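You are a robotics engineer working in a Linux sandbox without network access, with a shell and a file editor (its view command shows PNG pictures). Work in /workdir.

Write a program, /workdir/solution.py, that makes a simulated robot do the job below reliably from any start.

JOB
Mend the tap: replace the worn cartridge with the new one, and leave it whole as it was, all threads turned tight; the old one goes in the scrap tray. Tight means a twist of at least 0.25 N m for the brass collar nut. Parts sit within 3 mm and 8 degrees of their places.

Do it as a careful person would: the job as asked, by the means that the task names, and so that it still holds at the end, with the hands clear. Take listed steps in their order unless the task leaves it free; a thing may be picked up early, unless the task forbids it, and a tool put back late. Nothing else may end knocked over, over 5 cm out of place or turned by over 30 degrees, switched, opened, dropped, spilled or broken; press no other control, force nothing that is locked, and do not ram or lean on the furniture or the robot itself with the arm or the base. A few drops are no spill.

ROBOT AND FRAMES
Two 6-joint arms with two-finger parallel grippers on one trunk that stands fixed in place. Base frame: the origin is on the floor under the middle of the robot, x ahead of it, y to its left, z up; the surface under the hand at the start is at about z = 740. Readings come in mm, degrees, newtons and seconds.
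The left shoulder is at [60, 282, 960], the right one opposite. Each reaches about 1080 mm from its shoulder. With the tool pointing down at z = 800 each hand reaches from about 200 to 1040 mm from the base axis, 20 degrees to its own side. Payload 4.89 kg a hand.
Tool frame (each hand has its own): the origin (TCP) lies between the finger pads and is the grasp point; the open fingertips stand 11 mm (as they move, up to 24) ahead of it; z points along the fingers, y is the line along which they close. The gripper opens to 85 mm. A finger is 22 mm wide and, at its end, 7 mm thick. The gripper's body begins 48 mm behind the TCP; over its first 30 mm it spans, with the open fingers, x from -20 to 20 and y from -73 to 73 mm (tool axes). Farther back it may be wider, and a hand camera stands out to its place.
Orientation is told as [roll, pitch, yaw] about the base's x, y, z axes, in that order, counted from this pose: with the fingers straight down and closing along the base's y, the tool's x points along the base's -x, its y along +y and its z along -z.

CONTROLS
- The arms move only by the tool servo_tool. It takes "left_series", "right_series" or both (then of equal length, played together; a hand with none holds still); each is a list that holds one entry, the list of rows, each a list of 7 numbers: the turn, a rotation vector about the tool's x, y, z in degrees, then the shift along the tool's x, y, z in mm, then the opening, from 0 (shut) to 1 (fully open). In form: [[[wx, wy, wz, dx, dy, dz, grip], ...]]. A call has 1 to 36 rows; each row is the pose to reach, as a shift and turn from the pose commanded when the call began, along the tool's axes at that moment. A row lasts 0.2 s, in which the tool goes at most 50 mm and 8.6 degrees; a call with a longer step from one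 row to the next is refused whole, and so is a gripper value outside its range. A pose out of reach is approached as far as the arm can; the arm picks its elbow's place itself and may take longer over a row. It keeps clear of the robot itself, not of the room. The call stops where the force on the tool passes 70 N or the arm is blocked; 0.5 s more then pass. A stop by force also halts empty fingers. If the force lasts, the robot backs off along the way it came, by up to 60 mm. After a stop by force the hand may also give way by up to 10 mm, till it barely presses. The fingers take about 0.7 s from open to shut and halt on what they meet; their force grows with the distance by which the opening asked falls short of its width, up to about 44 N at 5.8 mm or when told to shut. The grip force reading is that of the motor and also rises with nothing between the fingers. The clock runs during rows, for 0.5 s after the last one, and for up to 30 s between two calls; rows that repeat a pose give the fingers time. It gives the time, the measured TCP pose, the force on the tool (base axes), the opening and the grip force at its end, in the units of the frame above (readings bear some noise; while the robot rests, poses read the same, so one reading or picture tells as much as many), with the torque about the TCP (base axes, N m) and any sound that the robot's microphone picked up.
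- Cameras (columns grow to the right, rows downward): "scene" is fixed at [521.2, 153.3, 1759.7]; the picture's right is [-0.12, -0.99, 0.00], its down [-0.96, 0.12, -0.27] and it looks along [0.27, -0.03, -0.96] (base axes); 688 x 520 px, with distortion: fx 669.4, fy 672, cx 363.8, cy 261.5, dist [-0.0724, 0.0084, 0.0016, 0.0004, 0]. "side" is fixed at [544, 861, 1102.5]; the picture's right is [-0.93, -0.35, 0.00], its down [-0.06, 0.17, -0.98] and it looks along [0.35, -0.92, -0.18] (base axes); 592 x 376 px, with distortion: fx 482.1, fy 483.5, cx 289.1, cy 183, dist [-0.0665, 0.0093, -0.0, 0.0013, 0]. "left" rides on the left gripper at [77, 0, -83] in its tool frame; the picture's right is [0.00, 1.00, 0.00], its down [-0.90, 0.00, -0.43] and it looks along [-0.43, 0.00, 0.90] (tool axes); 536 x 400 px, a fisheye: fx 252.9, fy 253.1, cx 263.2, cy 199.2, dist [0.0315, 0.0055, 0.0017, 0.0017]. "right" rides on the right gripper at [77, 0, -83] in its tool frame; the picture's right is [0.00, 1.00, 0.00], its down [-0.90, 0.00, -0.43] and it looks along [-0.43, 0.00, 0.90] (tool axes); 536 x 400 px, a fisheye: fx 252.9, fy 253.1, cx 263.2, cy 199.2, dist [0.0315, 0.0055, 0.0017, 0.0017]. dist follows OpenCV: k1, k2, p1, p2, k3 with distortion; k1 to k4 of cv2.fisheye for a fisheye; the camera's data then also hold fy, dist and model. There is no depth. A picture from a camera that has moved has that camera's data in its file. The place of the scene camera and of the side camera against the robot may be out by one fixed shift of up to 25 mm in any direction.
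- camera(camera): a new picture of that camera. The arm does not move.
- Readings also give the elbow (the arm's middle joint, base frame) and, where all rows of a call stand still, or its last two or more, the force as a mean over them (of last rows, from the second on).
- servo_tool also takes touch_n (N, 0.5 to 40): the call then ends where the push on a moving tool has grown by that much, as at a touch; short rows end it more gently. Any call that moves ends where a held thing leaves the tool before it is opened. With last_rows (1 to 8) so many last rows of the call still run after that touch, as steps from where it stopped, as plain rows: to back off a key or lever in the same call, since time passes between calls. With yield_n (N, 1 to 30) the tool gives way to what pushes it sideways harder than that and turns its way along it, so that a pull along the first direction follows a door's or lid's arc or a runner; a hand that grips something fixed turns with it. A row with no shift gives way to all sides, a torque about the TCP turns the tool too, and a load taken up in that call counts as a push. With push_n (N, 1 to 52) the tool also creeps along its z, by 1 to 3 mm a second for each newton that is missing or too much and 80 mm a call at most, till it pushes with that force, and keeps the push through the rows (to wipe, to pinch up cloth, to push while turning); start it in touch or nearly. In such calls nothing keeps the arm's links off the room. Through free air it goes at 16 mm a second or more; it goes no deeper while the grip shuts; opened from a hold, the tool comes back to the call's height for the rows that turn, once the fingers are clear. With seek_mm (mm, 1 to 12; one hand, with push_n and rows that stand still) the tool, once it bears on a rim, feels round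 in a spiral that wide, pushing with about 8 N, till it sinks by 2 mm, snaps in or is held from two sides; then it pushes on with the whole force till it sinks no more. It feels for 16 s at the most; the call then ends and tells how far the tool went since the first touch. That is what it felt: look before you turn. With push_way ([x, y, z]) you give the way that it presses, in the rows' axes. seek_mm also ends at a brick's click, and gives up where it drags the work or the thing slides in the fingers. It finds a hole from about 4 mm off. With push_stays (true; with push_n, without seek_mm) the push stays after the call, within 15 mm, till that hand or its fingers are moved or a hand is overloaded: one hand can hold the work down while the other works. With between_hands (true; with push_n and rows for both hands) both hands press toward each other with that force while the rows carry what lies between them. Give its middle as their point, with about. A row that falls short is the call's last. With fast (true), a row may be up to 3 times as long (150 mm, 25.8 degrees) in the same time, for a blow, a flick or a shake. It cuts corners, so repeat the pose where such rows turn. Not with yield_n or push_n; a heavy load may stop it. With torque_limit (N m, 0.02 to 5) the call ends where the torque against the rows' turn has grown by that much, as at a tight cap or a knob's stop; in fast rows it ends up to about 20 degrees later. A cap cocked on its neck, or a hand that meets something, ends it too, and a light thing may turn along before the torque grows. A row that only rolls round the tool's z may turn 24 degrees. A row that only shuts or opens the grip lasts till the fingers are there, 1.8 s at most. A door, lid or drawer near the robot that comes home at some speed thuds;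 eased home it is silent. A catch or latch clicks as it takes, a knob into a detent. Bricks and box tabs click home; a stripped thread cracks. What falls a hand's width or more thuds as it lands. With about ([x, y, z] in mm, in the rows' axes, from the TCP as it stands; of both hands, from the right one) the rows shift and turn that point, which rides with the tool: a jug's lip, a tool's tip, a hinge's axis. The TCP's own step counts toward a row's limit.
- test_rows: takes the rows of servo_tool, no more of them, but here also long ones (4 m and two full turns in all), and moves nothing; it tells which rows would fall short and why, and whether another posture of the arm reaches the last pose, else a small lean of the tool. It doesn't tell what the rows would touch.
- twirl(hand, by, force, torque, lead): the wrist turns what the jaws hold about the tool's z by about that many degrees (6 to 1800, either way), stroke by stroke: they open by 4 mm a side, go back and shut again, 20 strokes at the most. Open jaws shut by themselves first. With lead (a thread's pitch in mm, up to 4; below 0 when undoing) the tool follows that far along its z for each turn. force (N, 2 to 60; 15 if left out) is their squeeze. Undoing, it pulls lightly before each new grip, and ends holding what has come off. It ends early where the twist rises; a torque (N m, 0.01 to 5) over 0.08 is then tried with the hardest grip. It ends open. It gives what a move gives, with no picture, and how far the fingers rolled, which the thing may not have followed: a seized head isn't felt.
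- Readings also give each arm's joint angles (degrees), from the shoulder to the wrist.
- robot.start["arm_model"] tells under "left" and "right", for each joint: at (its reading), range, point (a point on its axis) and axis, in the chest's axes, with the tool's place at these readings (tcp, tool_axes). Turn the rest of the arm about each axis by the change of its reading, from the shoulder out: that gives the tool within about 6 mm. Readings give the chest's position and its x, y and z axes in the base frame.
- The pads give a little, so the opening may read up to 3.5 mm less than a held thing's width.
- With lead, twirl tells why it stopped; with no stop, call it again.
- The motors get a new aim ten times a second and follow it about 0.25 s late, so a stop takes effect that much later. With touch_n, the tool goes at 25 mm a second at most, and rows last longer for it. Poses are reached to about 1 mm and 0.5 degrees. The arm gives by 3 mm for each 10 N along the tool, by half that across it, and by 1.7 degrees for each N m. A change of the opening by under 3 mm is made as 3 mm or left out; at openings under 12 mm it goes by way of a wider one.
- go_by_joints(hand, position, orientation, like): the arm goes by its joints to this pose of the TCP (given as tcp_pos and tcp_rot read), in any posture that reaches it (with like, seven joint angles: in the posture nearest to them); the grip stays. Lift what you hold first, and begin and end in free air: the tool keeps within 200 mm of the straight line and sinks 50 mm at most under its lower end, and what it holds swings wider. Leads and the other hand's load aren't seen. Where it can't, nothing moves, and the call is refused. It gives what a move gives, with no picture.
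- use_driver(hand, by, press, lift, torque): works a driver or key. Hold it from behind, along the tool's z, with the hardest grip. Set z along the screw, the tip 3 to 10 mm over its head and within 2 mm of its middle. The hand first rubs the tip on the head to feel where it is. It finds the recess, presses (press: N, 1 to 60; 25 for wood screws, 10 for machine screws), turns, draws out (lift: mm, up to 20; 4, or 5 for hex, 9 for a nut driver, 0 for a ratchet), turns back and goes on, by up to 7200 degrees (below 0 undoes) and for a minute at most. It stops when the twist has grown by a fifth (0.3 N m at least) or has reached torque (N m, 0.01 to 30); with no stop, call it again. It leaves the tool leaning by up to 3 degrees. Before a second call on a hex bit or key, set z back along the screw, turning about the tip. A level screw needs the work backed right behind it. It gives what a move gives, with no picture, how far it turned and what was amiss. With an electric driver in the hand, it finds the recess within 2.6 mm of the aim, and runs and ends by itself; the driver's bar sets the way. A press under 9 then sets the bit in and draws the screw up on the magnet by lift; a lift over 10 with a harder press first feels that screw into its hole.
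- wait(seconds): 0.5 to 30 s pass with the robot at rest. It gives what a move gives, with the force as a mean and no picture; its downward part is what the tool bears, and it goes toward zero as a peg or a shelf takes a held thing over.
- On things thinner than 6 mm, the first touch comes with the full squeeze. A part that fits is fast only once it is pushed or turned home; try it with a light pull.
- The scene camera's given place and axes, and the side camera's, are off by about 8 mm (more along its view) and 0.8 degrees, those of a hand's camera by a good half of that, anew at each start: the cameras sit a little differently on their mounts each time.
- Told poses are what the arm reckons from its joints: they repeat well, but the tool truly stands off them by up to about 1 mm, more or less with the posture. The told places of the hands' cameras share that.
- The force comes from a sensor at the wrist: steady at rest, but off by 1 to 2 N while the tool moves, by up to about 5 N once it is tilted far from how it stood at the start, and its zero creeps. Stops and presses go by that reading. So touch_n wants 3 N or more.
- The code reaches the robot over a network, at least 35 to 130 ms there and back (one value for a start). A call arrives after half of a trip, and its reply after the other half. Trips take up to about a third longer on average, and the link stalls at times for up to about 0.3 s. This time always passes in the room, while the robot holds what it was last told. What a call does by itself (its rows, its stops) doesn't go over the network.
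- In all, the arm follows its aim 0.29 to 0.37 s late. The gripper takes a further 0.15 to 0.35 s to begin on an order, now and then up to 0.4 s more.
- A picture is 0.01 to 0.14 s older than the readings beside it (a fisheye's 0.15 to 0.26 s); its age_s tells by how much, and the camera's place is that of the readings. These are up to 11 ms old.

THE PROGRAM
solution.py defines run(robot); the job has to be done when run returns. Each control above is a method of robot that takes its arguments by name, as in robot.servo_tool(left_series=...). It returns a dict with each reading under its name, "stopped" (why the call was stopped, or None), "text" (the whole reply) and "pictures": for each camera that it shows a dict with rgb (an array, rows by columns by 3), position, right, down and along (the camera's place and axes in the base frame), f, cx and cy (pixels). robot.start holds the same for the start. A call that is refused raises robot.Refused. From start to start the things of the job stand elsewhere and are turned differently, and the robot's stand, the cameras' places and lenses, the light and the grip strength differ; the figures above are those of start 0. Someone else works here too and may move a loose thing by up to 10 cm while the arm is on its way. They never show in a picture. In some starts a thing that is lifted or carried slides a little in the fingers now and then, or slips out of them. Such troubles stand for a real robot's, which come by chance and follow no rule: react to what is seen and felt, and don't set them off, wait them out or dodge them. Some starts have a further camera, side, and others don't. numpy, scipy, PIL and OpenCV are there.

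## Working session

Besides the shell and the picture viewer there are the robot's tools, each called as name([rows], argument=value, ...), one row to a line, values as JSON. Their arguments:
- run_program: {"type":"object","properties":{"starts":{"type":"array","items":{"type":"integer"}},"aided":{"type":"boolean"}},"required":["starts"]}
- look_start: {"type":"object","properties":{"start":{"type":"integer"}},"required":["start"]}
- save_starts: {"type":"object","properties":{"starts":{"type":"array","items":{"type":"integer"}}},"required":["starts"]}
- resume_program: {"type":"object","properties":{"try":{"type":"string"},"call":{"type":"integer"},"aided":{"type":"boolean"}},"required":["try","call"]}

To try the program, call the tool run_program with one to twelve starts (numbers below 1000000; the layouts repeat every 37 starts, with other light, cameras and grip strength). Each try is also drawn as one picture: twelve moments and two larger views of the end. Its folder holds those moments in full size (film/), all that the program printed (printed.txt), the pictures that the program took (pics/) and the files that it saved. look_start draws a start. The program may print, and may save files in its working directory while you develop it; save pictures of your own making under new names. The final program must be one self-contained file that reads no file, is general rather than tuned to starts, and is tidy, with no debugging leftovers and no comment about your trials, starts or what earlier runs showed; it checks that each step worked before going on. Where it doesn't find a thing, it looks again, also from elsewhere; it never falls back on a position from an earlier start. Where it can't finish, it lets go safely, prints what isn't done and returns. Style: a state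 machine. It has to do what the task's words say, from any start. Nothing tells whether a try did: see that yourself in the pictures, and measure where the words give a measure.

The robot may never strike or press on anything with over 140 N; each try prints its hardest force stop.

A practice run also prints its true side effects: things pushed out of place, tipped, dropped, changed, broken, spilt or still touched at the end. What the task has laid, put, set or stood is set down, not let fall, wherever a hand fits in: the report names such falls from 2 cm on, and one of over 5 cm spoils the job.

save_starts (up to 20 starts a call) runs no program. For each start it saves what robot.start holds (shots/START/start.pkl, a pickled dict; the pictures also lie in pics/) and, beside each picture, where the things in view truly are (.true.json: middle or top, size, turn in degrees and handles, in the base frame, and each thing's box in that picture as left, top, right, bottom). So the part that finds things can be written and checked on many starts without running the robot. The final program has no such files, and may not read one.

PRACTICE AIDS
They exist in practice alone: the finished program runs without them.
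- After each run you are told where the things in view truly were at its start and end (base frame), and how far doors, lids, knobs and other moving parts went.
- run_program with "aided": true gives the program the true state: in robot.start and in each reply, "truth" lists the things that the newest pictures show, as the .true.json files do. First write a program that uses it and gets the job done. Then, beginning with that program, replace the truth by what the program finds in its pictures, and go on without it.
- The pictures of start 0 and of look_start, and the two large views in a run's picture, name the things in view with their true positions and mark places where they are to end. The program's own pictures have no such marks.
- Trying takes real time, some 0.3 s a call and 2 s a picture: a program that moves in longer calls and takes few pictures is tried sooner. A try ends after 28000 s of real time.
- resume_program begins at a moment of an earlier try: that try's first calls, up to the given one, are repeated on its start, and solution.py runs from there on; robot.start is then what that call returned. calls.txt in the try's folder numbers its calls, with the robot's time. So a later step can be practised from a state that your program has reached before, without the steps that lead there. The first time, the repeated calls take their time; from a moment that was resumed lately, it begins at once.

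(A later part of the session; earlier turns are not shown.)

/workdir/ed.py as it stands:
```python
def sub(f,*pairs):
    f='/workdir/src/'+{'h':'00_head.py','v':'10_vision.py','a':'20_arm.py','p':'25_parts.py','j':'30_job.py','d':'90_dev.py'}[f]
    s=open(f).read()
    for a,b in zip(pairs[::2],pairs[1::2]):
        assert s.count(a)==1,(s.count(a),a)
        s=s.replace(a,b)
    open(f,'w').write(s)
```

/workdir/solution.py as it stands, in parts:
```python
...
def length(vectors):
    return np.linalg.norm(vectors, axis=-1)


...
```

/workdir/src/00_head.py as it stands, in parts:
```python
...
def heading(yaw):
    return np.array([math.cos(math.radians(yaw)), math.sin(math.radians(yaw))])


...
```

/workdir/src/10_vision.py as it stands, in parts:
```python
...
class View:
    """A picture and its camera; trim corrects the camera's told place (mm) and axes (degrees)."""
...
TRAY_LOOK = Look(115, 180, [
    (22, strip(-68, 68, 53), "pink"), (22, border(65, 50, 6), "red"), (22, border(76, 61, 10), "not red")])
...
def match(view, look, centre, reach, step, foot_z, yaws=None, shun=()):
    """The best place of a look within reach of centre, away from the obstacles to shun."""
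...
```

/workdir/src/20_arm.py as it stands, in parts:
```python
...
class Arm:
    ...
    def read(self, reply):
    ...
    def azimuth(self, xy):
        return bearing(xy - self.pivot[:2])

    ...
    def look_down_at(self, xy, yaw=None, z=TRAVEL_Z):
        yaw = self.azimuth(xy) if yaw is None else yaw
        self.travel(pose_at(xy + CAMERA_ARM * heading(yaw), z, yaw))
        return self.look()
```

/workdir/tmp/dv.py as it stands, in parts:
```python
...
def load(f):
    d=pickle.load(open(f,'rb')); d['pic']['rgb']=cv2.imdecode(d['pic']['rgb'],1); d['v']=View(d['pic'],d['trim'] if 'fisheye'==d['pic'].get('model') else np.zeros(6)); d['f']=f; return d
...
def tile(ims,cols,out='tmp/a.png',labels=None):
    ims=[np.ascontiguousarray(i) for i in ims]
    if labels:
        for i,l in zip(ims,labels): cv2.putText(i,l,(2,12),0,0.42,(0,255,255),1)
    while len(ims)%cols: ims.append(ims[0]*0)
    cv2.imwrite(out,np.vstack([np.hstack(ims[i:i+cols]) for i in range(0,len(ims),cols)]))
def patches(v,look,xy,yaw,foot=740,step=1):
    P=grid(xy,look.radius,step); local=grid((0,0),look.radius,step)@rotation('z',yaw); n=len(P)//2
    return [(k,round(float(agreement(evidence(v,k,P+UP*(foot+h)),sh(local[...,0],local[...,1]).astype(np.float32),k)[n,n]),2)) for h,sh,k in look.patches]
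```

run_program(starts=[212,213,214,215,216,217,218,219,220,221,222,223])

```text
start 212: the program ran to its end; ended at 666 s after 277 calls; force stops 0; side effects: none; picture: runs/040_start212/film.png
truly, at the start (base frame, mm): new cartridge middle [615.0, 206.0, 775.0], turned 28.0 degrees; chrome dome cover middle [758.0, 240.0, 844.0], turned -84.0 degrees; chrome tap lever middle [727.0, 237.0, 875.0], turned -84.0 degrees; scrap tray inside top [814.0, -71.0, 744.0], turned -92.0 degrees
truly, at the end (base frame, mm): new cartridge middle [757.0, 240.0, 841.0], turned -84.0 degrees; chrome dome cover middle [758.0, 240.0, 844.0], turned -84.0 degrees; chrome tap lever middle [727.0, 237.0, 875.0], turned -84.0 degrees; worn cartridge middle [813.0, -66.0, 779.0], turned -122.0 degrees; scrap tray inside top [814.0, -71.0, 744.0], turned -92.0 degrees
The tap is mended.

start 213: the program ran to its end; ended at 702 s after 301 calls; force stops 0; side effects: none; picture: runs/040_start213/film.png
truly, at the start (base frame, mm): new cartridge middle [668.0, 116.0, 775.0], turned -107.0 degrees; chrome dome cover middle [745.0, 279.0, 844.0], turned -80.0 degrees; chrome tap lever middle [714.0, 274.0, 875.0], turned -80.0 degrees; scrap tray inside top [781.0, 1.0, 744.0], turned -86.0 degrees
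truly, at the end (base frame, mm): new cartridge middle [744.0, 279.0, 841.0], turned -81.0 degrees; chrome dome cover middle [745.0, 279.0, 844.0], turned -80.0 degrees; chrome tap lever middle [714.0, 274.0, 875.0], turned -80.0 degrees; worn cartridge middle [780.0, 4.0, 779.0], turned -120.0 degrees; scrap tray inside top [781.0, 1.0, 744.0], turned -86.0 degrees
The tap is mended.

start 214: the program ran to its end; ended at 703 s after 294 calls; force stops 0; side effects: none; picture: runs/040_start214/film.png
truly, at the start (base frame, mm): new cartridge middle [737.0, 122.0, 775.0], turned 147.0 degrees; chrome dome cover middle [889.0, 100.0, 844.0], turned -92.0 degrees; chrome tap lever middle [857.0, 102.0, 875.0], turned -92.0 degrees; scrap tray inside top [814.0, -112.0, 744.0], turned -75.0 degrees
truly, at the end (base frame, mm): new cartridge middle [888.0, 100.0, 841.0], turned -94.0 degrees; chrome dome cover middle [889.0, 100.0, 844.0], turned -92.0 degrees; chrome tap lever middle [858.0, 100.0, 876.0], turned -90.0 degrees; worn cartridge middle [800.0, -100.0, 779.0], turned -125.0 degrees; scrap tray inside top [814.0, -112.0, 744.0], turned -75.0 degrees
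The tap is mended.

start 215: the program ran to its end; ended at 672 s after 288 calls; force stops 0; side effects: none; picture: runs/040_start215/film.png
truly, at the start (base frame, mm): new cartridge middle [552.0, -5.0, 775.0], turned 47.0 degrees; chrome dome cover middle [772.0, 108.0, 844.0], turned -93.0 degrees; chrome tap lever middle [740.0, 110.0, 875.0], turned -93.0 degrees; scrap tray inside top [758.0, -92.0, 744.0], turned -83.0 degrees; scrap tray middle [758.0, -92.0, 751.0], turned -83.0 degrees
truly, at the end (base frame, mm): new cartridge middle [771.0, 108.0, 841.0], turned -93.0 degrees; chrome dome cover middle [772.0, 108.0, 844.0], turned -94.0 degrees; chrome tap lever middle [740.0, 110.0, 875.0], turned -94.0 degrees; worn cartridge middle [759.0, -89.0, 779.0], turned -125.0 degrees; scrap tray inside top [758.0, -92.0, 744.0], turned -83.0 degrees
The tap is mended.

start 216: the program ran to its end; ended at 779 s after 354 calls; force stops 0; side effects: none; picture: runs/040_start216/film.png
truly, at the start (base frame, mm): new cartridge middle [720.0, 121.0, 775.0], turned 97.0 degrees; chrome dome cover middle [837.0, 116.0, 844.0], turned -102.0 degrees; chrome tap lever middle [806.0, 123.0, 875.0], turned -102.0 degrees; scrap tray inside top [763.0, -127.0, 744.0], turned 54.0 degrees; scrap tray middle [763.0, -127.0, 751.0], turned 54.0 degrees
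truly, at the end (base frame, mm): new cartridge middle [835.0, 116.0, 841.0], turned -103.0 degrees; chrome dome cover middle [837.0, 116.0, 844.0], turned -102.0 degrees; chrome tap lever middle [806.0, 124.0, 875.0], turned -104.0 degrees; worn cartridge middle [763.0, -126.0, 779.0], turned -127.0 degrees; scrap tray inside top [763.0, -127.0, 744.0], turned 54.0 degrees
The new cartridge slipped out of the fingers.
The tap is mended.

start 217: the program ran to its end; ended at 717 s after 315 calls; force stops 0; side effects: none; picture: runs/040_start217/film.png
truly, at the start (base frame, mm): new cartridge middle [640.0, 223.0, 775.0], turned -113.0 degrees; chrome dome cover middle [863.0, 230.0, 844.0], turned -89.0 degrees; chrome tap lever middle [832.0, 229.0, 875.0], turned -89.0 degrees; scrap tray inside top [790.0, -52.0, 744.0], turned 126.0 degrees
truly, at the end (base frame, mm): new cartridge middle [862.0, 229.0, 841.0], turned -90.0 degrees; chrome dome cover middle [863.0, 230.0, 844.0], turned -89.0 degrees; chrome tap lever middle [832.0, 230.0, 875.0], turned -90.0 degrees; worn cartridge middle [794.0, -55.0, 760.0], turned 57.0 degrees; scrap tray inside top [790.0, -52.0, 744.0], turned 126.0 degrees
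The worn cartridge slipped out of the fingers.
The tap is mended.

start 218: the program ran to its end; ended at 674 s after 285 calls; force stops 0; side effects: none; picture: runs/040_start218/film.png
truly, at the start (base frame, mm): new cartridge middle [625.0, 165.0, 775.0], turned 163.0 degrees; chrome dome cover middle [815.0, 357.0, 844.0], turned -79.0 degrees; chrome tap lever middle [784.0, 351.0, 875.0], turned -79.0 degrees; scrap tray inside top [857.0, 165.0, 744.0], turned -173.0 degrees
truly, at the end (base frame, mm): new cartridge middle [814.0, 357.0, 841.0], turned -79.0 degrees; chrome dome cover middle [815.0, 357.0, 844.0], turned -79.0 degrees; chrome tap lever middle [784.0, 352.0, 875.0], turned -80.0 degrees; worn cartridge middle [856.0, 169.0, 779.0], turned -107.0 degrees; scrap tray inside top [857.0, 165.0, 744.0], turned -173.0 degrees
The tap is mended.

start 219: the program ran to its end; ended at 658 s after 284 calls; force stops 0; side effects: none; picture: runs/040_start219/film.png
truly, at the start (base frame, mm): new cartridge middle [766.0, -233.0, 775.0], turned 123.0 degrees; chrome dome cover middle [748.0, -74.0, 844.0], turned -102.0 degrees; chrome tap lever middle [717.0, -67.0, 875.0], turned -102.0 degrees; scrap tray inside top [642.0, -359.0, 744.0], turned -73.0 degrees; scrap tray middle [642.0, -359.0, 751.0], turned -73.0 degrees
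truly, at the end (base frame, mm): new cartridge middle [747.0, -73.0, 841.0], turned -102.0 degrees; chrome dome cover middle [748.0, -74.0, 844.0], turned -102.0 degrees; chrome tap lever middle [717.0, -67.0, 875.0], turned -102.0 degrees; worn cartridge middle [642.0, -356.0, 779.0], turned -84.0 degrees; scrap tray inside top [642.0, -359.0, 744.0], turned -73.0 degrees; scrap tray middle [642.0, -359.0, 751.0], turned -73.0 degrees
The tap is mended.

start 220: the program ran to its end; ended at 813 s after 380 calls; force stops 0; side effects: none; picture: runs/040_start220/film.png
truly, at the start (base frame, mm): new cartridge middle [655.0, 130.0, 775.0], turned -1.0 degrees; chrome dome cover middle [718.0, 291.0, 844.0], turned -82.0 degrees; chrome tap lever middle [687.0, 287.0, 875.0], turned -82.0 degrees; scrap tray inside top [697.0, -18.0, 744.0], turned -42.0 degrees; scrap tray middle [697.0, -18.0, 751.0], turned -42.0 degrees
truly, at the end (base frame, mm): new cartridge middle [718.0, 291.0, 841.0], turned -81.0 degrees; chrome dome cover middle [718.0, 291.0, 844.0], turned 72.0 degrees; chrome tap lever middle [687.0, 287.0, 875.0], turned -82.0 degrees; worn cartridge middle [698.0, -17.0, 779.0], turned -120.0 degrees; scrap tray inside top [697.0, -18.0, 744.0], turned -42.0 degrees
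The stop ring slipped out of the fingers.
The dome cover slipped out of the fingers.
The tap is mended.

start 221: the program ran to its end; ended at 313 s after 154 calls; force stops 0; side effects: none; picture: runs/040_start221/film.png
truly, at the start (base frame, mm): new cartridge middle [632.0, -31.0, 775.0], turned 52.0 degrees; chrome dome cover middle [860.0, 71.0, 844.0], turned -98.0 degrees; chrome tap lever middle [829.0, 75.0, 875.0], turned -98.0 degrees; scrap tray inside top [871.0, -284.0, 744.0], turned -97.0 degrees
truly, at the end (base frame, mm): new cartridge middle [632.0, -31.0, 775.0], turned 52.0 degrees; red stop ring middle [735.0, 310.0, 744.0], turned -98.0 degrees; brass collar nut middle [640.0, -145.0, 748.0], turned 22.0 degrees; chrome dome cover middle [850.0, 255.0, 756.0], turned -98.0 degrees; chrome tap lever middle [654.0, 134.0, 754.0], turned -98.0 degrees; worn cartridge middle [859.0, 386.0, 775.0], turned -97.0 degrees; scrap tray inside top [871.0, -284.0, 744.0], turned -97.0 degrees
Cannot go on: the scrap tray is not to be found.
Not done: worn cartridge to be put in the scrap tray.
Not done: new cartridge to be put on the tap.
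Not done: collar nut to be put on the tap.
Not done: stop ring to be put on the tap.
Not done: dome cover to be put on the tap.
Not done: lever to be put on the tap.

start 222: the program ran to its end; ended at 657 s after 288 calls; force stops 0; side effects: none; picture: runs/040_start222/film.png
truly, at the start (base frame, mm): new cartridge middle [776.0, 62.0, 775.0], turned 113.0 degrees; chrome dome cover middle [840.0, 199.0, 844.0], turned -83.0 degrees; chrome tap lever middle [808.0, 195.0, 875.0], turned -83.0 degrees; scrap tray inside top [860.0, -129.0, 744.0], turned -95.0 degrees
truly, at the end (base frame, mm): new cartridge middle [839.0, 199.0, 841.0], turned -86.0 degrees; chrome dome cover middle [840.0, 199.0, 844.0], turned -84.0 degrees; chrome tap lever middle [808.0, 196.0, 875.0], turned -84.0 degrees; worn cartridge middle [847.0, -116.0, 779.0], turned -124.0 degrees; scrap tray inside top [860.0, -129.0, 744.0], turned -95.0 degrees
The tap is mended.

start 223: the program ran to its end; ended at 680 s after 288 calls; force stops 0; side effects: none; picture: runs/040_start223/film.png
truly, at the start (base frame, mm): new cartridge middle [736.0, -120.0, 775.0], turned -109.0 degrees; chrome dome cover middle [777.0, 51.0, 844.0], turned -98.0 degrees; chrome tap lever middle [746.0, 55.0, 875.0], turned -98.0 degrees; scrap tray inside top [607.0, -44.0, 744.0], turned -55.0 degrees; scrap tray middle [607.0, -44.0, 751.0], turned -55.0 degrees
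truly, at the end (base frame, mm): new cartridge middle [776.0, 50.0, 841.0], turned -99.0 degrees; chrome dome cover middle [777.0, 51.0, 844.0], turned -98.0 degrees; chrome tap lever middle [746.0, 55.0, 875.0], turned -98.0 degrees; worn cartridge middle [609.0, -42.0, 779.0], turned -130.0 degrees; scrap tray inside top [607.0, -44.0, 744.0], turned -55.0 degrees
The tap is mended.
```

View /workdir/runs/040_start221/film.png

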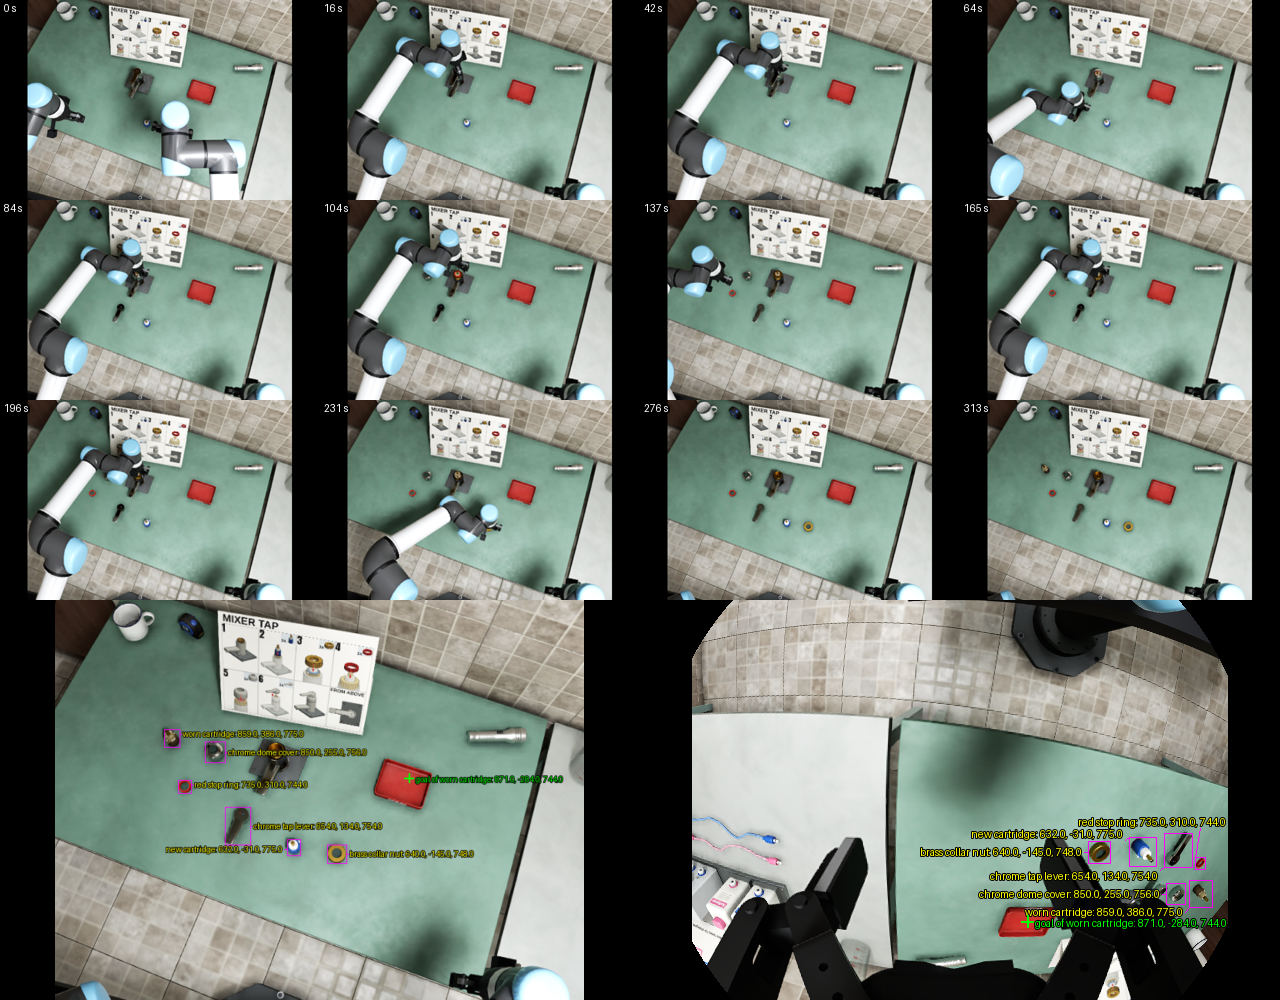

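```bash
cd /workdir && ls runs/040_start221/pics | grep png; tail -40 runs/040_start221/calls.txt; ls; ls tmp; cat tmp/sp.py; cat ed.py; cat build.sh; ls shots | wc -l
```

```text
000_left.png
000_right.png
000_scene.png
000_side.png
003_scene.png
007_left.png
010_left.png
014_left.png
017_left.png
022_left.png
026_left.png
029_left.png
157_left.png
162_scene.png
165_left.png
169_scene.png
172_left.png
176_scene.png
115 233.6 s servo_tool
116 235.9 s servo_tool
117 236.8 s go_by_joints
118 238.9 s servo_tool
119 242.6 s servo_tool
120 243.5 s servo_tool
121 245.0 s servo_tool
122 247.3 s servo_tool
123 248.9 s servo_tool
124 252.0 s servo_tool
125 253.0 s servo_tool
126 255.0 s servo_tool
127 255.9 s servo_tool
128 256.0 s camera
129 257.9 s servo_tool
130 262.1 s servo_tool
131 263.0 s servo_tool
132 263.1 s camera
133 268.1 s servo_tool
134 269.0 s servo_tool
135 269.1 s camera
136 271.0 s servo_tool
137 275.2 s servo_tool
138 276.1 s servo_tool
139 276.2 s camera
140 281.2 s servo_tool
141 282.2 s servo_tool
142 282.3 s camera
143 284.1 s servo_tool
144 288.3 s servo_tool
145 289.2 s servo_tool
146 289.3 s camera
147 297.7 s servo_tool
148 301.0 s servo_tool
149 304.3 s servo_tool
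150 305.7 s servo_tool
151 306.6 s servo_tool
152 307.5 s servo_tool
153 309.6 s servo_tool
154 313.1 s servo_tool
build.sh
ed.py
exp1.py
exp10.py
exp11.py
exp12.py
exp13.py
exp14.py
exp15.py
exp16.py
exp17.py
exp18.py
exp19.py
exp2.py
exp20.py
exp3.py
exp4.py
exp5.py
exp6.py
exp7.py
exp8.py
exp9.py
lg
lib0.py
lib1.py
ln
mont.py
pics
runs
shots
solution.py
src
start0
tmp
a.png
b.png
bs.py
col.py
drops.py
dv.py
final_v1.py
final_v2.py
fm.py
geo.py
gl.py
heard.py
idx.pkl
ld.py
lf.py
lint.py
ls.py
ls2.py
ls3.py
ls4.py
ls5.py
ls6.py
ls7.py
lug.py
lug2.py
lugset.pkl
m.png
o1.txt
o2.txt
reach.py
rg.py
rg2.py
rg3.py
sc.py
sizes.py
slides.py
sp.py
src_v1
sum.sh
t_dim.py
t_reach.py
t_scene.py
tl.out
tl.py
tl1.txt
tl2.txt
tt.py
tw.py
x.py
exec(open('tmp/dv.py').read())
fs=[f for p in sys.argv[2:] for f in sorted(glob.glob('runs/'+p))[:1]]
tile([cv2.resize(load(f)['pic']['rgb'][...,::-1],(536,400)) for f in fs],int(sys.argv[1]),labels=[f[5:] for f in fs])
def sub(f,*pairs):
    f='/workdir/src/'+{'h':'00_head.py','v':'10_vision.py','a':'20_arm.py','p':'25_parts.py','j':'30_job.py','d':'90_dev.py'}[f]
    s=open(f).read()
    for a,b in zip(pairs[::2],pairs[1::2]):
        assert s.count(a)==1,(s.count(a),a)
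        s=s.replace(a,b)
    open(f,'w').write(s)
#!/bin/bash
cd /workdir
if [ "$1" = final ]; then cat src/[0-3]*.py > solution.py; else cat src/[0-3]*.py src/90_dev.py $1 > solution.py; fi
python3 -c "import ast;ast.parse(open('solution.py').read())"; wc -l solution.py
37
```

```bash
cd /workdir && cat tmp/dv.py; python3 tmp/sp.py 2 040_start221/pics/157_left.png 040_start221/pics/162_scene.png 040_start221/pics/165_left.png 040_start221/pics/172_left.png; cat runs/040_start221/pics/157_left.json
```

```text
import glob,pickle,re,sys,time
exec(''.join(open(f).read() for f in sorted(glob.glob('src/[0-3]*.py'))))
np.set_printoptions(suppress=True,precision=2,linewidth=200)
def load(f):
    d=pickle.load(open(f,'rb')); d['pic']['rgb']=cv2.imdecode(d['pic']['rgb'],1); d['v']=View(d['pic'],d['trim'] if 'fisheye'==d['pic'].get('model') else np.zeros(6)); d['f']=f; return d
def ortho(v,xy,z,yaw,half,s,cls=None):
    P=grid((0,0),half,1/s)@rotation('z',yaw).T+at(xy,z)
    if cls: return cv2.cvtColor((v.colour_at(cls,P)*255).astype(np.uint8),cv2.COLOR_GRAY2BGR)
    return sample(v.picture['rgb'][...,::-1].copy(),v.project(P))
def tile(ims,cols,out='tmp/a.png',labels=None):
    ims=[np.ascontiguousarray(i) for i in ims]
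    if labels:
        for i,l in zip(ims,labels): cv2.putText(i,l,(2,12),0,0.42,(0,255,255),1)
    while len(ims)%cols: ims.append(ims[0]*0)
    cv2.imwrite(out,np.vstack([np.hstack(ims[i:i+cols]) for i in range(0,len(ims),cols)]))
def patches(v,look,xy,yaw,foot=740,step=1):
    P=grid(xy,look.radius,step); local=grid((0,0),look.radius,step)@rotation('z',yaw); n=len(P)//2
    return [(k,round(float(agreement(evidence(v,k,P+UP*(foot+h)),sh(local[...,0],local[...,1]).astype(np.float32),k)[n,n]),2)) for h,sh,k in look.patches]
{"position": [725.2, -53.9, 1008.3], "right": [0.5808, 0.814, -0.0051], "down": [0.7357, -0.5222, 0.4314], "along": [0.3484, -0.2543, -0.9022], "f": 252.9, "cx": 263.2, "cy": 199.2, "fy": 253.1, "dist": [0.0315, 0.0055, 0.0017, 0.0017], "model": "fisheye", "age_s": 0.26}Traceback (most recent call last):
  File "/workdir/tmp/sp.py", line 3, in <module>
    tile([cv2.resize(load(f)['pic']['rgb'][...,::-1],(536,400)) for f in fs],int(sys.argv[1]),labels=[f[5:] for f in fs])
                     ~~~~^^^
  File "<string>", line 5, in load
_pickle.UnpicklingError: A load persistent id instruction was encountered, but no persistent_load function was specified.
```

```bash
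cd /workdir && cat > tmp/png.py <<'E'
exec(open('tmp/dv.py').read())
import json
def loadpng(f):
    pic=json.load(open(f[:-4]+'.json')); pic['rgb']=cv2.imread(f)[...,::-1].copy(); return View(pic)
E
cat > tmp/x.py <<'E'
exec(open('tmp/png.py').read())
ims=[]
for n in ['157_left','162_scene','165_left','172_left']:
    v=loadpng(f'runs/040_start221/pics/{n}.png')
    s=match(v,TRAY_LOOK,np.array([871.,-284]),160,3,740)
    print(n,s,patches(v,TRAY_LOOK,np.array([871.,-284]),-7,step=3),patches(v,TRAY_LOOK,np.array([871.,-284]),-97,step=3))
    ims.append(cv2.resize(v.picture['rgb'][...,::-1],(536,400)))
tile(ims,2)
E
python3 tmp/x.py
```

```text
157_left Sighting(xy=array([ 868., -284.]), yaw=np.float64(90.0), score=0.5390909314155579) [('pink', 0.4), ('red', 0.15), ('not red', 0.9)] [('pink', 0.38), ('red', 0.37), ('not red', 0.97)]
162_scene Sighting(xy=array([ 856., -272.]), yaw=np.float64(82.5), score=0.9123852849006653) [('pink', 0.8), ('red', 0.64), ('not red', 0.81)] [('pink', 0.83), ('red', 0.45), ('not red', 0.7)]
165_left Sighting(xy=array([ 868., -281.]), yaw=np.float64(82.5), score=0.533336877822876) [('pink', 0.39), ('red', 0.14), ('not red', 0.91)] [('pink', 0.37), ('red', 0.36), ('not red', 0.97)]
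172_left Sighting(xy=array([ 868., -281.]), yaw=np.float64(82.5), score=0.5348331332206726) [('pink', 0.4), ('red', 0.15), ('not red', 0.9)] [('pink', 0.38), ('red', 0.37), ('not red', 0.97)]
```

View /workdir/tmp/a.png

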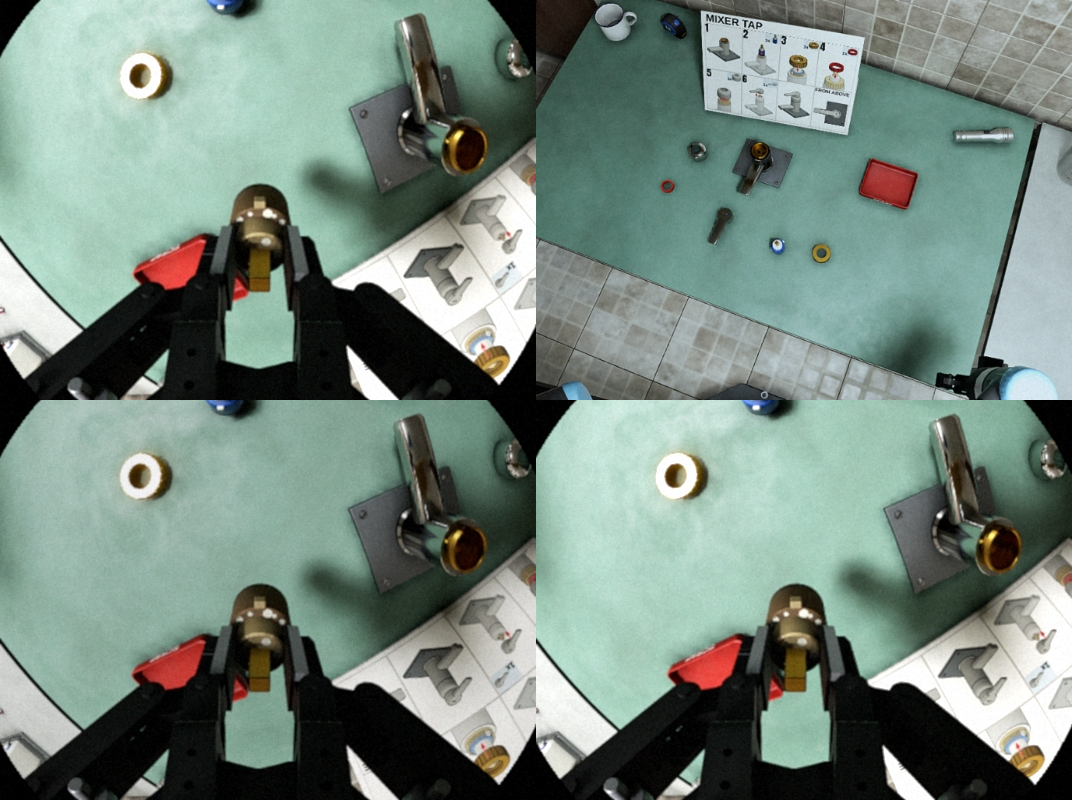

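```bash
cd /workdir && python3 - <<'E'
from ed import sub
sub('j','''        """Look at the tray, past what the hand holds; if it has gone, look over the whole bench for it."""
        arm = self.arm
        for _ in range(3):
            view = arm.look_down_at(self.tray.xy + 110 * heading(arm.azimuth(self.tray.xy) + 90))
''','''        """Look sideways at the tray, past the fingers; if it has gone, look over the whole bench for it."""
        arm = self.arm
        for turn in (90, -90, 70, -70):
            ahead = arm.azimuth(self.tray.xy)
            view = arm.look_down_at(self.tray.xy - 110 * heading(ahead), ahead + turn * arm.mirror)
''')
E
./build.sh final; python3 tmp/lint.py; python3 - <<'E'
import glob,json
for k in range(37):
    for f in glob.glob(f'/workdir/shots/{k}/pics/*scene.true.json'):
        d=json.load(open(f))
        things=d if isinstance(d,list) else d.get('things',d)
        t=[x for x in things if 'tray' in str(x.get('name'))]
        print(k, [ (x.get('middle') or x.get('top')) for x in t][:1], end='; ')
E
```

```text
1401 solution.py
long []
blank3 [] trail []
unused ['_', '__init__', '__post_init__']
warm 12; white 2; grey 10; brown 3; bench 10; red dot 2; blue dot 2; plain 4; red 6; pink 3; blue 5; brass 6; not red 1; not pink 4; not blue 1; not warm 7; 0 [[860.0, -129.0, 744.0]]; 1 [[606.0, -44.0, 744.0]]; 2 [[718.0, -126.0, 744.0]]; 3 [[755.0, -215.0, 744.0]]; 4 [[889.0, -52.0, 744.0]]; 5 [[788.0, -39.0, 744.0]]; 6 [[786.0, -129.0, 744.0]]; 7 [[713.0, -222.0, 744.0]]; 8 [[737.0, 3.0, 744.0]]; 9 [[740.0, -254.0, 744.0]]; 10 [[809.0, -215.0, 744.0]]; 11 [[852.0, -20.0, 744.0]]; 12 [[794.0, -200.0, 744.0]]; 13 [[652.0, -77.0, 744.0]]; 14 [[705.0, -223.0, 744.0]]; 15 [[821.0, -112.0, 744.0]]; 16 [[816.0, -40.0, 744.0]]; 17 [[791.0, -97.0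, 744.0]]; 18 [[958.0, -52.0, 744.0]]; 19 [[879.0, 326.0, 744.0]]; 20 [[879.0, 54.0, 744.0]]; 21 [[700.0, -164.0, 744.0]]; 22 [[806.0, -208.0, 744.0]]; 23 [[967.0, 64.0, 744.0]]; 24 [[894.0, -1.0, 744.0]]; 25 [[701.0, 81.0, 744.0]]; 26 [[525.0, -42.0, 744.0]]; 27 [[814.0, -71.0, 744.0]]; 28 [[781.0, 1.0, 744.0]]; 29 [[814.0, -112.0, 744.0]]; 30 [[758.0, -92.0, 744.0]]; 31 [[763.0, -127.0, 744.0]]; 32 [[790.0, -52.0, 744.0]]; 33 [[857.0, 165.0, 744.0]]; 34 [[642.0, -359.0, 744.0]]; 35 [[697.0, -18.0, 744.0]]; 36 [[871.0, -284.0, 744.0]]; 
```

run_program(starts=[221,295,269,281,271,277,282,268,278,285,293,332])

```text
start 221: the program ran to its end; ended at 756 s after 331 calls; force stops 0; side effects: none; picture: runs/041_start221/film.png
truly, at the start (base frame, mm): new cartridge middle [632.0, -31.0, 775.0], turned 52.0 degrees; chrome dome cover middle [860.0, 71.0, 844.0], turned -98.0 degrees; chrome tap lever middle [829.0, 75.0, 875.0], turned -98.0 degrees; scrap tray inside top [871.0, -284.0, 744.0], turned -97.0 degrees
truly, at the end (base frame, mm): new cartridge middle [859.0, 70.0, 841.0], turned -98.0 degrees; chrome dome cover middle [860.0, 71.0, 844.0], turned -104.0 degrees; chrome tap lever middle [829.0, 75.0, 875.0], turned -98.0 degrees; worn cartridge middle [867.0, -284.0, 779.0], turned -81.0 degrees; scrap tray inside top [871.0, -284.0, 744.0], turned -97.0 degrees
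The tap is mended.

start 295: the program ran to its end; ended at 789 s after 364 calls; force stops 0; side effects: none; picture: runs/041_start295/film.png
truly, at the start (base frame, mm): new cartridge middle [632.0, -31.0, 775.0], turned 52.0 degrees; chrome dome cover middle [860.0, 71.0, 844.0], turned -98.0 degrees; chrome tap lever middle [829.0, 75.0, 875.0], turned -98.0 degrees; scrap tray inside top [871.0, -284.0, 744.0], turned -97.0 degrees
truly, at the end (base frame, mm): new cartridge middle [859.0, 70.0, 841.0], turned -98.0 degrees; chrome dome cover middle [860.0, 71.0, 844.0], turned -97.0 degrees; chrome tap lever middle [829.0, 75.0, 875.0], turned -98.0 degrees; worn cartridge middle [868.0, -284.0, 779.0], turned -51.0 degrees; scrap tray inside top [871.0, -284.0, 744.0], turned -97.0 degrees
The stop ring slipped out of the fingers.
The tap is mended.

start 269: the program ran to its end; ended at 799 s after 357 calls; force stops 0; side effects: none; picture: runs/041_start269/film.png
truly, at the start (base frame, mm): new cartridge middle [608.0, -71.0, 775.0], turned 94.0 degrees; chrome dome cover middle [736.0, 117.0, 844.0], turned -90.0 degrees; chrome tap lever middle [705.0, 117.0, 875.0], turned -90.0 degrees; scrap tray inside top [809.0, -215.0, 744.0], turned -118.0 degrees; scrap tray middle [809.0, -215.0, 751.0], turned -118.0 degrees
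truly, at the end (base frame, mm): new cartridge middle [735.0, 116.0, 841.0], turned -91.0 degrees; chrome dome cover middle [736.0, 117.0, 844.0], turned -90.0 degrees; chrome tap lever middle [706.0, 116.0, 875.0], turned -91.0 degrees; worn cartridge middle [810.0, -216.0, 761.0], turned 48.0 degrees; scrap tray inside top [809.0, -215.0, 744.0], turned -118.0 degrees
The lever slipped out of the fingers.
The worn cartridge slipped out of the fingers.
The tap is mended.

start 281: the program ran to its end; ended at 661 s after 291 calls; force stops 0; side effects: none; picture: runs/041_start281/film.png
truly, at the start (base frame, mm): new cartridge middle [617.0, -168.0, 775.0], turned -5.0 degrees; chrome dome cover middle [799.0, 30.0, 844.0], turned -99.0 degrees; chrome tap lever middle [768.0, 36.0, 875.0], turned -99.0 degrees; scrap tray inside top [806.0, -208.0, 744.0], turned -108.0 degrees
truly, at the end (base frame, mm): new cartridge middle [798.0, 30.0, 841.0], turned -98.0 degrees; chrome dome cover middle [799.0, 30.0, 844.0], turned -99.0 degrees; chrome tap lever middle [769.0, 36.0, 875.0], turned -100.0 degrees; worn cartridge middle [794.0, -197.0, 779.0], turned -130.0 degrees; scrap tray inside top [806.0, -208.0, 744.0], turned -108.0 degrees
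The tap is mended.

start 271: the program ran to its end; ended at 1202 s after 524 calls; force stops 0; side effects: none; picture: runs/041_start271/film.png
truly, at the start (base frame, mm): new cartridge middle [714.0, 40.0, 775.0], turned 1.0 degrees; chrome dome cover middle [886.0, 82.0, 844.0], turned -92.0 degrees; chrome tap lever middle [855.0, 83.0, 875.0], turned -92.0 degrees; scrap tray inside top [794.0, -200.0, 744.0], turned 178.0 degrees; scrap tray middle [794.0, -200.0, 751.0], turned 178.0 degrees
truly, at the end (base frame, mm): new cartridge middle [885.0, 82.0, 841.0], turned -93.0 degrees; chrome dome cover middle [886.0, 82.0, 844.0], turned -92.0 degrees; chrome tap lever middle [855.0, 84.0, 875.0], turned -93.0 degrees; worn cartridge middle [782.0, -190.0, 779.0], turned -130.0 degrees; scrap tray inside top [794.0, -200.0, 744.0], turned 178.0 degrees
The lever slipped out of the fingers.
The lever slipped out of the fingers.
The collar nut slipped out of the fingers.
The collar nut slipped out of the fingers.
The tap is mended.

start 277: the program ran to its end; ended at 914 s after 424 calls; force stops 0; side effects: none; picture: runs/041_start277/film.png
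truly, at the start (base frame, mm): new cartridge middle [801.0, 133.0, 775.0], turned -148.0 degrees; chrome dome cover middle [862.0, 276.0, 844.0], turned -84.0 degrees; chrome tap lever middle [831.0, 273.0, 875.0], turned -84.0 degrees; scrap tray inside top [958.0, -52.0, 744.0], turned -63.0 degrees
truly, at the end (base frame, mm): new cartridge middle [861.0, 276.0, 841.0], turned -85.0 degrees; red stop ring middle [862.0, 276.0, 849.0], turned -84.0 degrees; chrome dome cover middle [862.0, 276.0, 844.0], turned -84.0 degrees; chrome tap lever middle [831.0, 273.0, 875.0], turned -84.0 degrees; worn cartridge middle [940.0, -61.0, 779.0], turned -59.0 degrees; scrap tray inside top [958.0, -52.0, 744.0], turned -63.0 degrees
The collar nut slipped out of the fingers.
The collar nut slipped out of the fingers.
The lever slipped out of the fingers.
The tap is mended.

start 282: the program ran to its end; ended at 656 s after 290 calls; force stops 0; side effects: none; picture: runs/041_start282/film.png
truly, at the start (base frame, mm): new cartridge middle [828.0, 214.0, 775.0], turned -63.0 degrees; chrome dome cover middle [826.0, 337.0, 844.0], turned -80.0 degrees; chrome tap lever middle [795.0, 331.0, 875.0], turned -80.0 degrees; scrap tray inside top [967.0, 64.0, 744.0], turned -106.0 degrees
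truly, at the end (base frame, mm): new cartridge middle [825.0, 336.0, 841.0], turned -81.0 degrees; chrome dome cover middle [826.0, 337.0, 844.0], turned -80.0 degrees; chrome tap lever middle [795.0, 332.0, 875.0], turned -81.0 degrees; worn cartridge middle [954.0, 74.0, 779.0], turned -110.0 degrees; scrap tray inside top [967.0, 64.0, 744.0], turned -106.0 degrees
The tap is mended.

start 268: the program ran to its end; ended at 879 s after 388 calls; force stops 0; side effects: none; picture: runs/041_start268/film.png
truly, at the start (base frame, mm): new cartridge middle [792.0, -103.0, 775.0], turned -144.0 degrees; chrome dome cover middle [786.0, 111.0, 844.0], turned -91.0 degrees; chrome tap lever middle [755.0, 111.0, 875.0], turned -91.0 degrees; scrap tray inside top [740.0, -254.0, 744.0], turned -103.0 degrees; scrap tray middle [740.0, -254.0, 751.0], turned -103.0 degrees
truly, at the end (base frame, mm): new cartridge middle [785.0, 111.0, 841.0], turned -92.0 degrees; chrome dome cover middle [786.0, 111.0, 844.0], turned -91.0 degrees; chrome tap lever middle [755.0, 112.0, 875.0], turned -92.0 degrees; worn cartridge middle [728.0, -242.0, 779.0], turned -131.0 degrees; scrap tray inside top [740.0, -254.0, 744.0], turned -103.0 degrees
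The stop ring slipped out of the fingers.
The tap is mended.

start 278: the program ran to its end; ended at 673 s after 301 calls; force stops 0; side effects: none; picture: runs/041_start278/film.png
truly, at the start (base frame, mm): new cartridge middle [644.0, 240.0, 775.0], turned 48.0 degrees; chrome dome cover middle [827.0, 455.0, 844.0], turned -76.0 degrees; chrome tap lever middle [797.0, 447.0, 875.0], turned -76.0 degrees; scrap tray inside top [879.0, 326.0, 744.0], turned 15.0 degrees
truly, at the end (base frame, mm): new cartridge middle [826.0, 454.0, 841.0], turned -77.0 degrees; chrome dome cover middle [827.0, 455.0, 844.0], turned -76.0 degrees; chrome tap lever middle [797.0, 448.0, 875.0], turned -77.0 degrees; worn cartridge middle [877.0, 326.0, 779.0], turned -97.0 degrees; scrap tray inside top [879.0, 326.0, 744.0], turned 15.0 degrees
The tap is mended.

start 285: the program ran to its end; ended at 730 s after 321 calls; force stops 1, the hardest at 76 N; side effects: none; picture: runs/041_start285/film.png
truly, at the start (base frame, mm): new cartridge middle [822.0, -119.0, 775.0], turned 12.0 degrees; chrome dome cover middle [756.0, 10.0, 844.0], turned -94.0 degrees; chrome tap lever middle [725.0, 12.0, 875.0], turned -94.0 degrees; scrap tray inside top [525.0, -42.0, 744.0], turned -132.0 degrees; scrap tray middle [525.0, -42.0, 751.0], turned -132.0 degrees
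truly, at the end (base frame, mm): new cartridge middle [755.0, 9.0, 841.0], turned -95.0 degrees; chrome dome cover middle [756.0, 10.0, 844.0], turned -94.0 degrees; chrome tap lever middle [725.0, 12.0, 875.0], turned -94.0 degrees; worn cartridge middle [524.0, -40.0, 779.0], turned -135.0 degrees; scrap tray inside top [525.0, -42.0, 744.0], turned -132.0 degrees
The tap is mended.

start 293: the program ran to its end; ended at 644 s after 272 calls; force stops 0; side effects: none; picture: runs/041_start293/film.png
truly, at the start (base frame, mm): new cartridge middle [766.0, -232.0, 775.0], turned 123.0 degrees; chrome dome cover middle [748.0, -73.0, 844.0], turned -102.0 degrees; chrome tap lever middle [717.0, -67.0, 875.0], turned -102.0 degrees; scrap tray inside top [642.0, -359.0, 744.0], turned -73.0 degrees; scrap tray middle [642.0, -359.0, 751.0], turned -73.0 degrees
truly, at the end (base frame, mm): new cartridge middle [747.0, -73.0, 841.0], turned -101.0 degrees; chrome dome cover middle [748.0, -73.0, 844.0], turned -102.0 degrees; chrome tap lever middle [717.0, -67.0, 875.0], turned -102.0 degrees; worn cartridge middle [639.0, -358.0, 779.0], turned -83.0 degrees; scrap tray inside top [642.0, -359.0, 744.0], turned -73.0 degrees; scrap tray middle [642.0, -359.0, 751.0], turned -73.0 degrees
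The tap is mended.

start 332: the program ran to its end; ended at 801 s after 355 calls; force stops 0; side effects: none; picture: runs/041_start332/film.png
truly, at the start (base frame, mm): new cartridge middle [632.0, -31.0, 775.0], turned 52.0 degrees; chrome dome cover middle [860.0, 71.0, 844.0], turned -98.0 degrees; chrome tap lever middle [829.0, 75.0, 875.0], turned -98.0 degrees; scrap tray inside top [871.0, -284.0, 744.0], turned -97.0 degrees
truly, at the end (base frame, mm): new cartridge middle [859.0, 71.0, 841.0], turned -97.0 degrees; chrome dome cover middle [860.0, 71.0, 844.0], turned -98.0 degrees; chrome tap lever middle [829.0, 75.0, 875.0], turned -99.0 degrees; worn cartridge middle [872.0, -285.0, 779.0], turned -50.0 degrees; scrap tray inside top [871.0, -284.0, 744.0], turned -97.0 degrees
The tap is mended.
```

```bash
cd /workdir && cp solution.py tmp/final_v3.py; cat > tmp/x.py <<'E'
exec(open('tmp/png.py').read())
ims=[];labs=[]
for d in sorted(glob.glob('runs/041_*')):
    k=int(d.split('start')[1])%37
    t=json.load(open(glob.glob(f'shots/{k}/pics/*scene.true.json')[0]))
    t=t if isinstance(t,list) else t.get('things',t)
    xy=np.array([(x.get('middle') or x.get('top')) for x in t if 'tray' in x['name']][0][:2])
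    for f in sorted(glob.glob(d+'/pics/*_left.json')+glob.glob(d+'/pics/*_right.json')):
        p=json.load(open(f)); 
        if int(f.split('/')[-1][:3])<100: continue
        off=xy-np.array(p['position'][:2]); r=np.array(p['right'][:2])
        if 85<length(off)<260 and abs(off@r)/length(off)>0.975:
            v=loadpng(f[:-5]+'.png'); s=match(v,TRAY_LOOK,xy,160,3,740)
            print(f,round(length(off)),round(s.score,2),(s.xy-xy))
            ims.append(cv2.resize(v.picture['rgb'][...,::-1],(335,250)));labs.append(f[9:])
tile(ims[:16],4,labels=labs)
E
python3 tmp/x.py
```

```text
runs/041_start221/pics/157_left.json 181 0.92 [-3. -3.]
runs/041_start221/pics/169_right.json 259 0.96 [-6.  0.]
runs/041_start221/pics/180_right.json 259 0.96 [-6.  0.]
runs/041_start221/pics/183_right.json 259 0.96 [-6.  0.]
runs/041_start221/pics/197_right.json 112 0.89 [-3.  6.]
runs/041_start268/pics/158_left.json 107 0.97 [-3. -6.]
runs/041_start269/pics/226_left.json 112 0.94 [ 0. -9.]
runs/041_start271/pics/277_left.json 113 0.88 [ 0. -3.]
runs/041_start277/pics/160_left.json 121 0.87 [-3. -3.]
runs/041_start277/pics/200_right.json 113 0.81 [-9.  0.]
runs/041_start278/pics/158_left.json 113 0.87 [0. 0.]
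runs/041_start281/pics/157_left.json 115 0.75 [ 6. 12.]
runs/041_start282/pics/157_left.json 112 0.97 [ 3. -3.]
runs/041_start285/pics/158_left.json 119 0.79 [-6.  3.]
runs/041_start293/pics/153_right.json 106 0.87 [3. 0.]
runs/041_start293/pics/291_right.json 236 0.83 [-3. 15.]
runs/041_start295/pics/189_left.json 181 0.84 [-6.  6.]
runs/041_start295/pics/237_right.json 112 0.89 [-3.  0.]
runs/041_start332/pics/168_left.json 180 0.88 [-6.  3.]
runs/041_start332/pics/217_right.json 112 0.94 [3. 0.]
```

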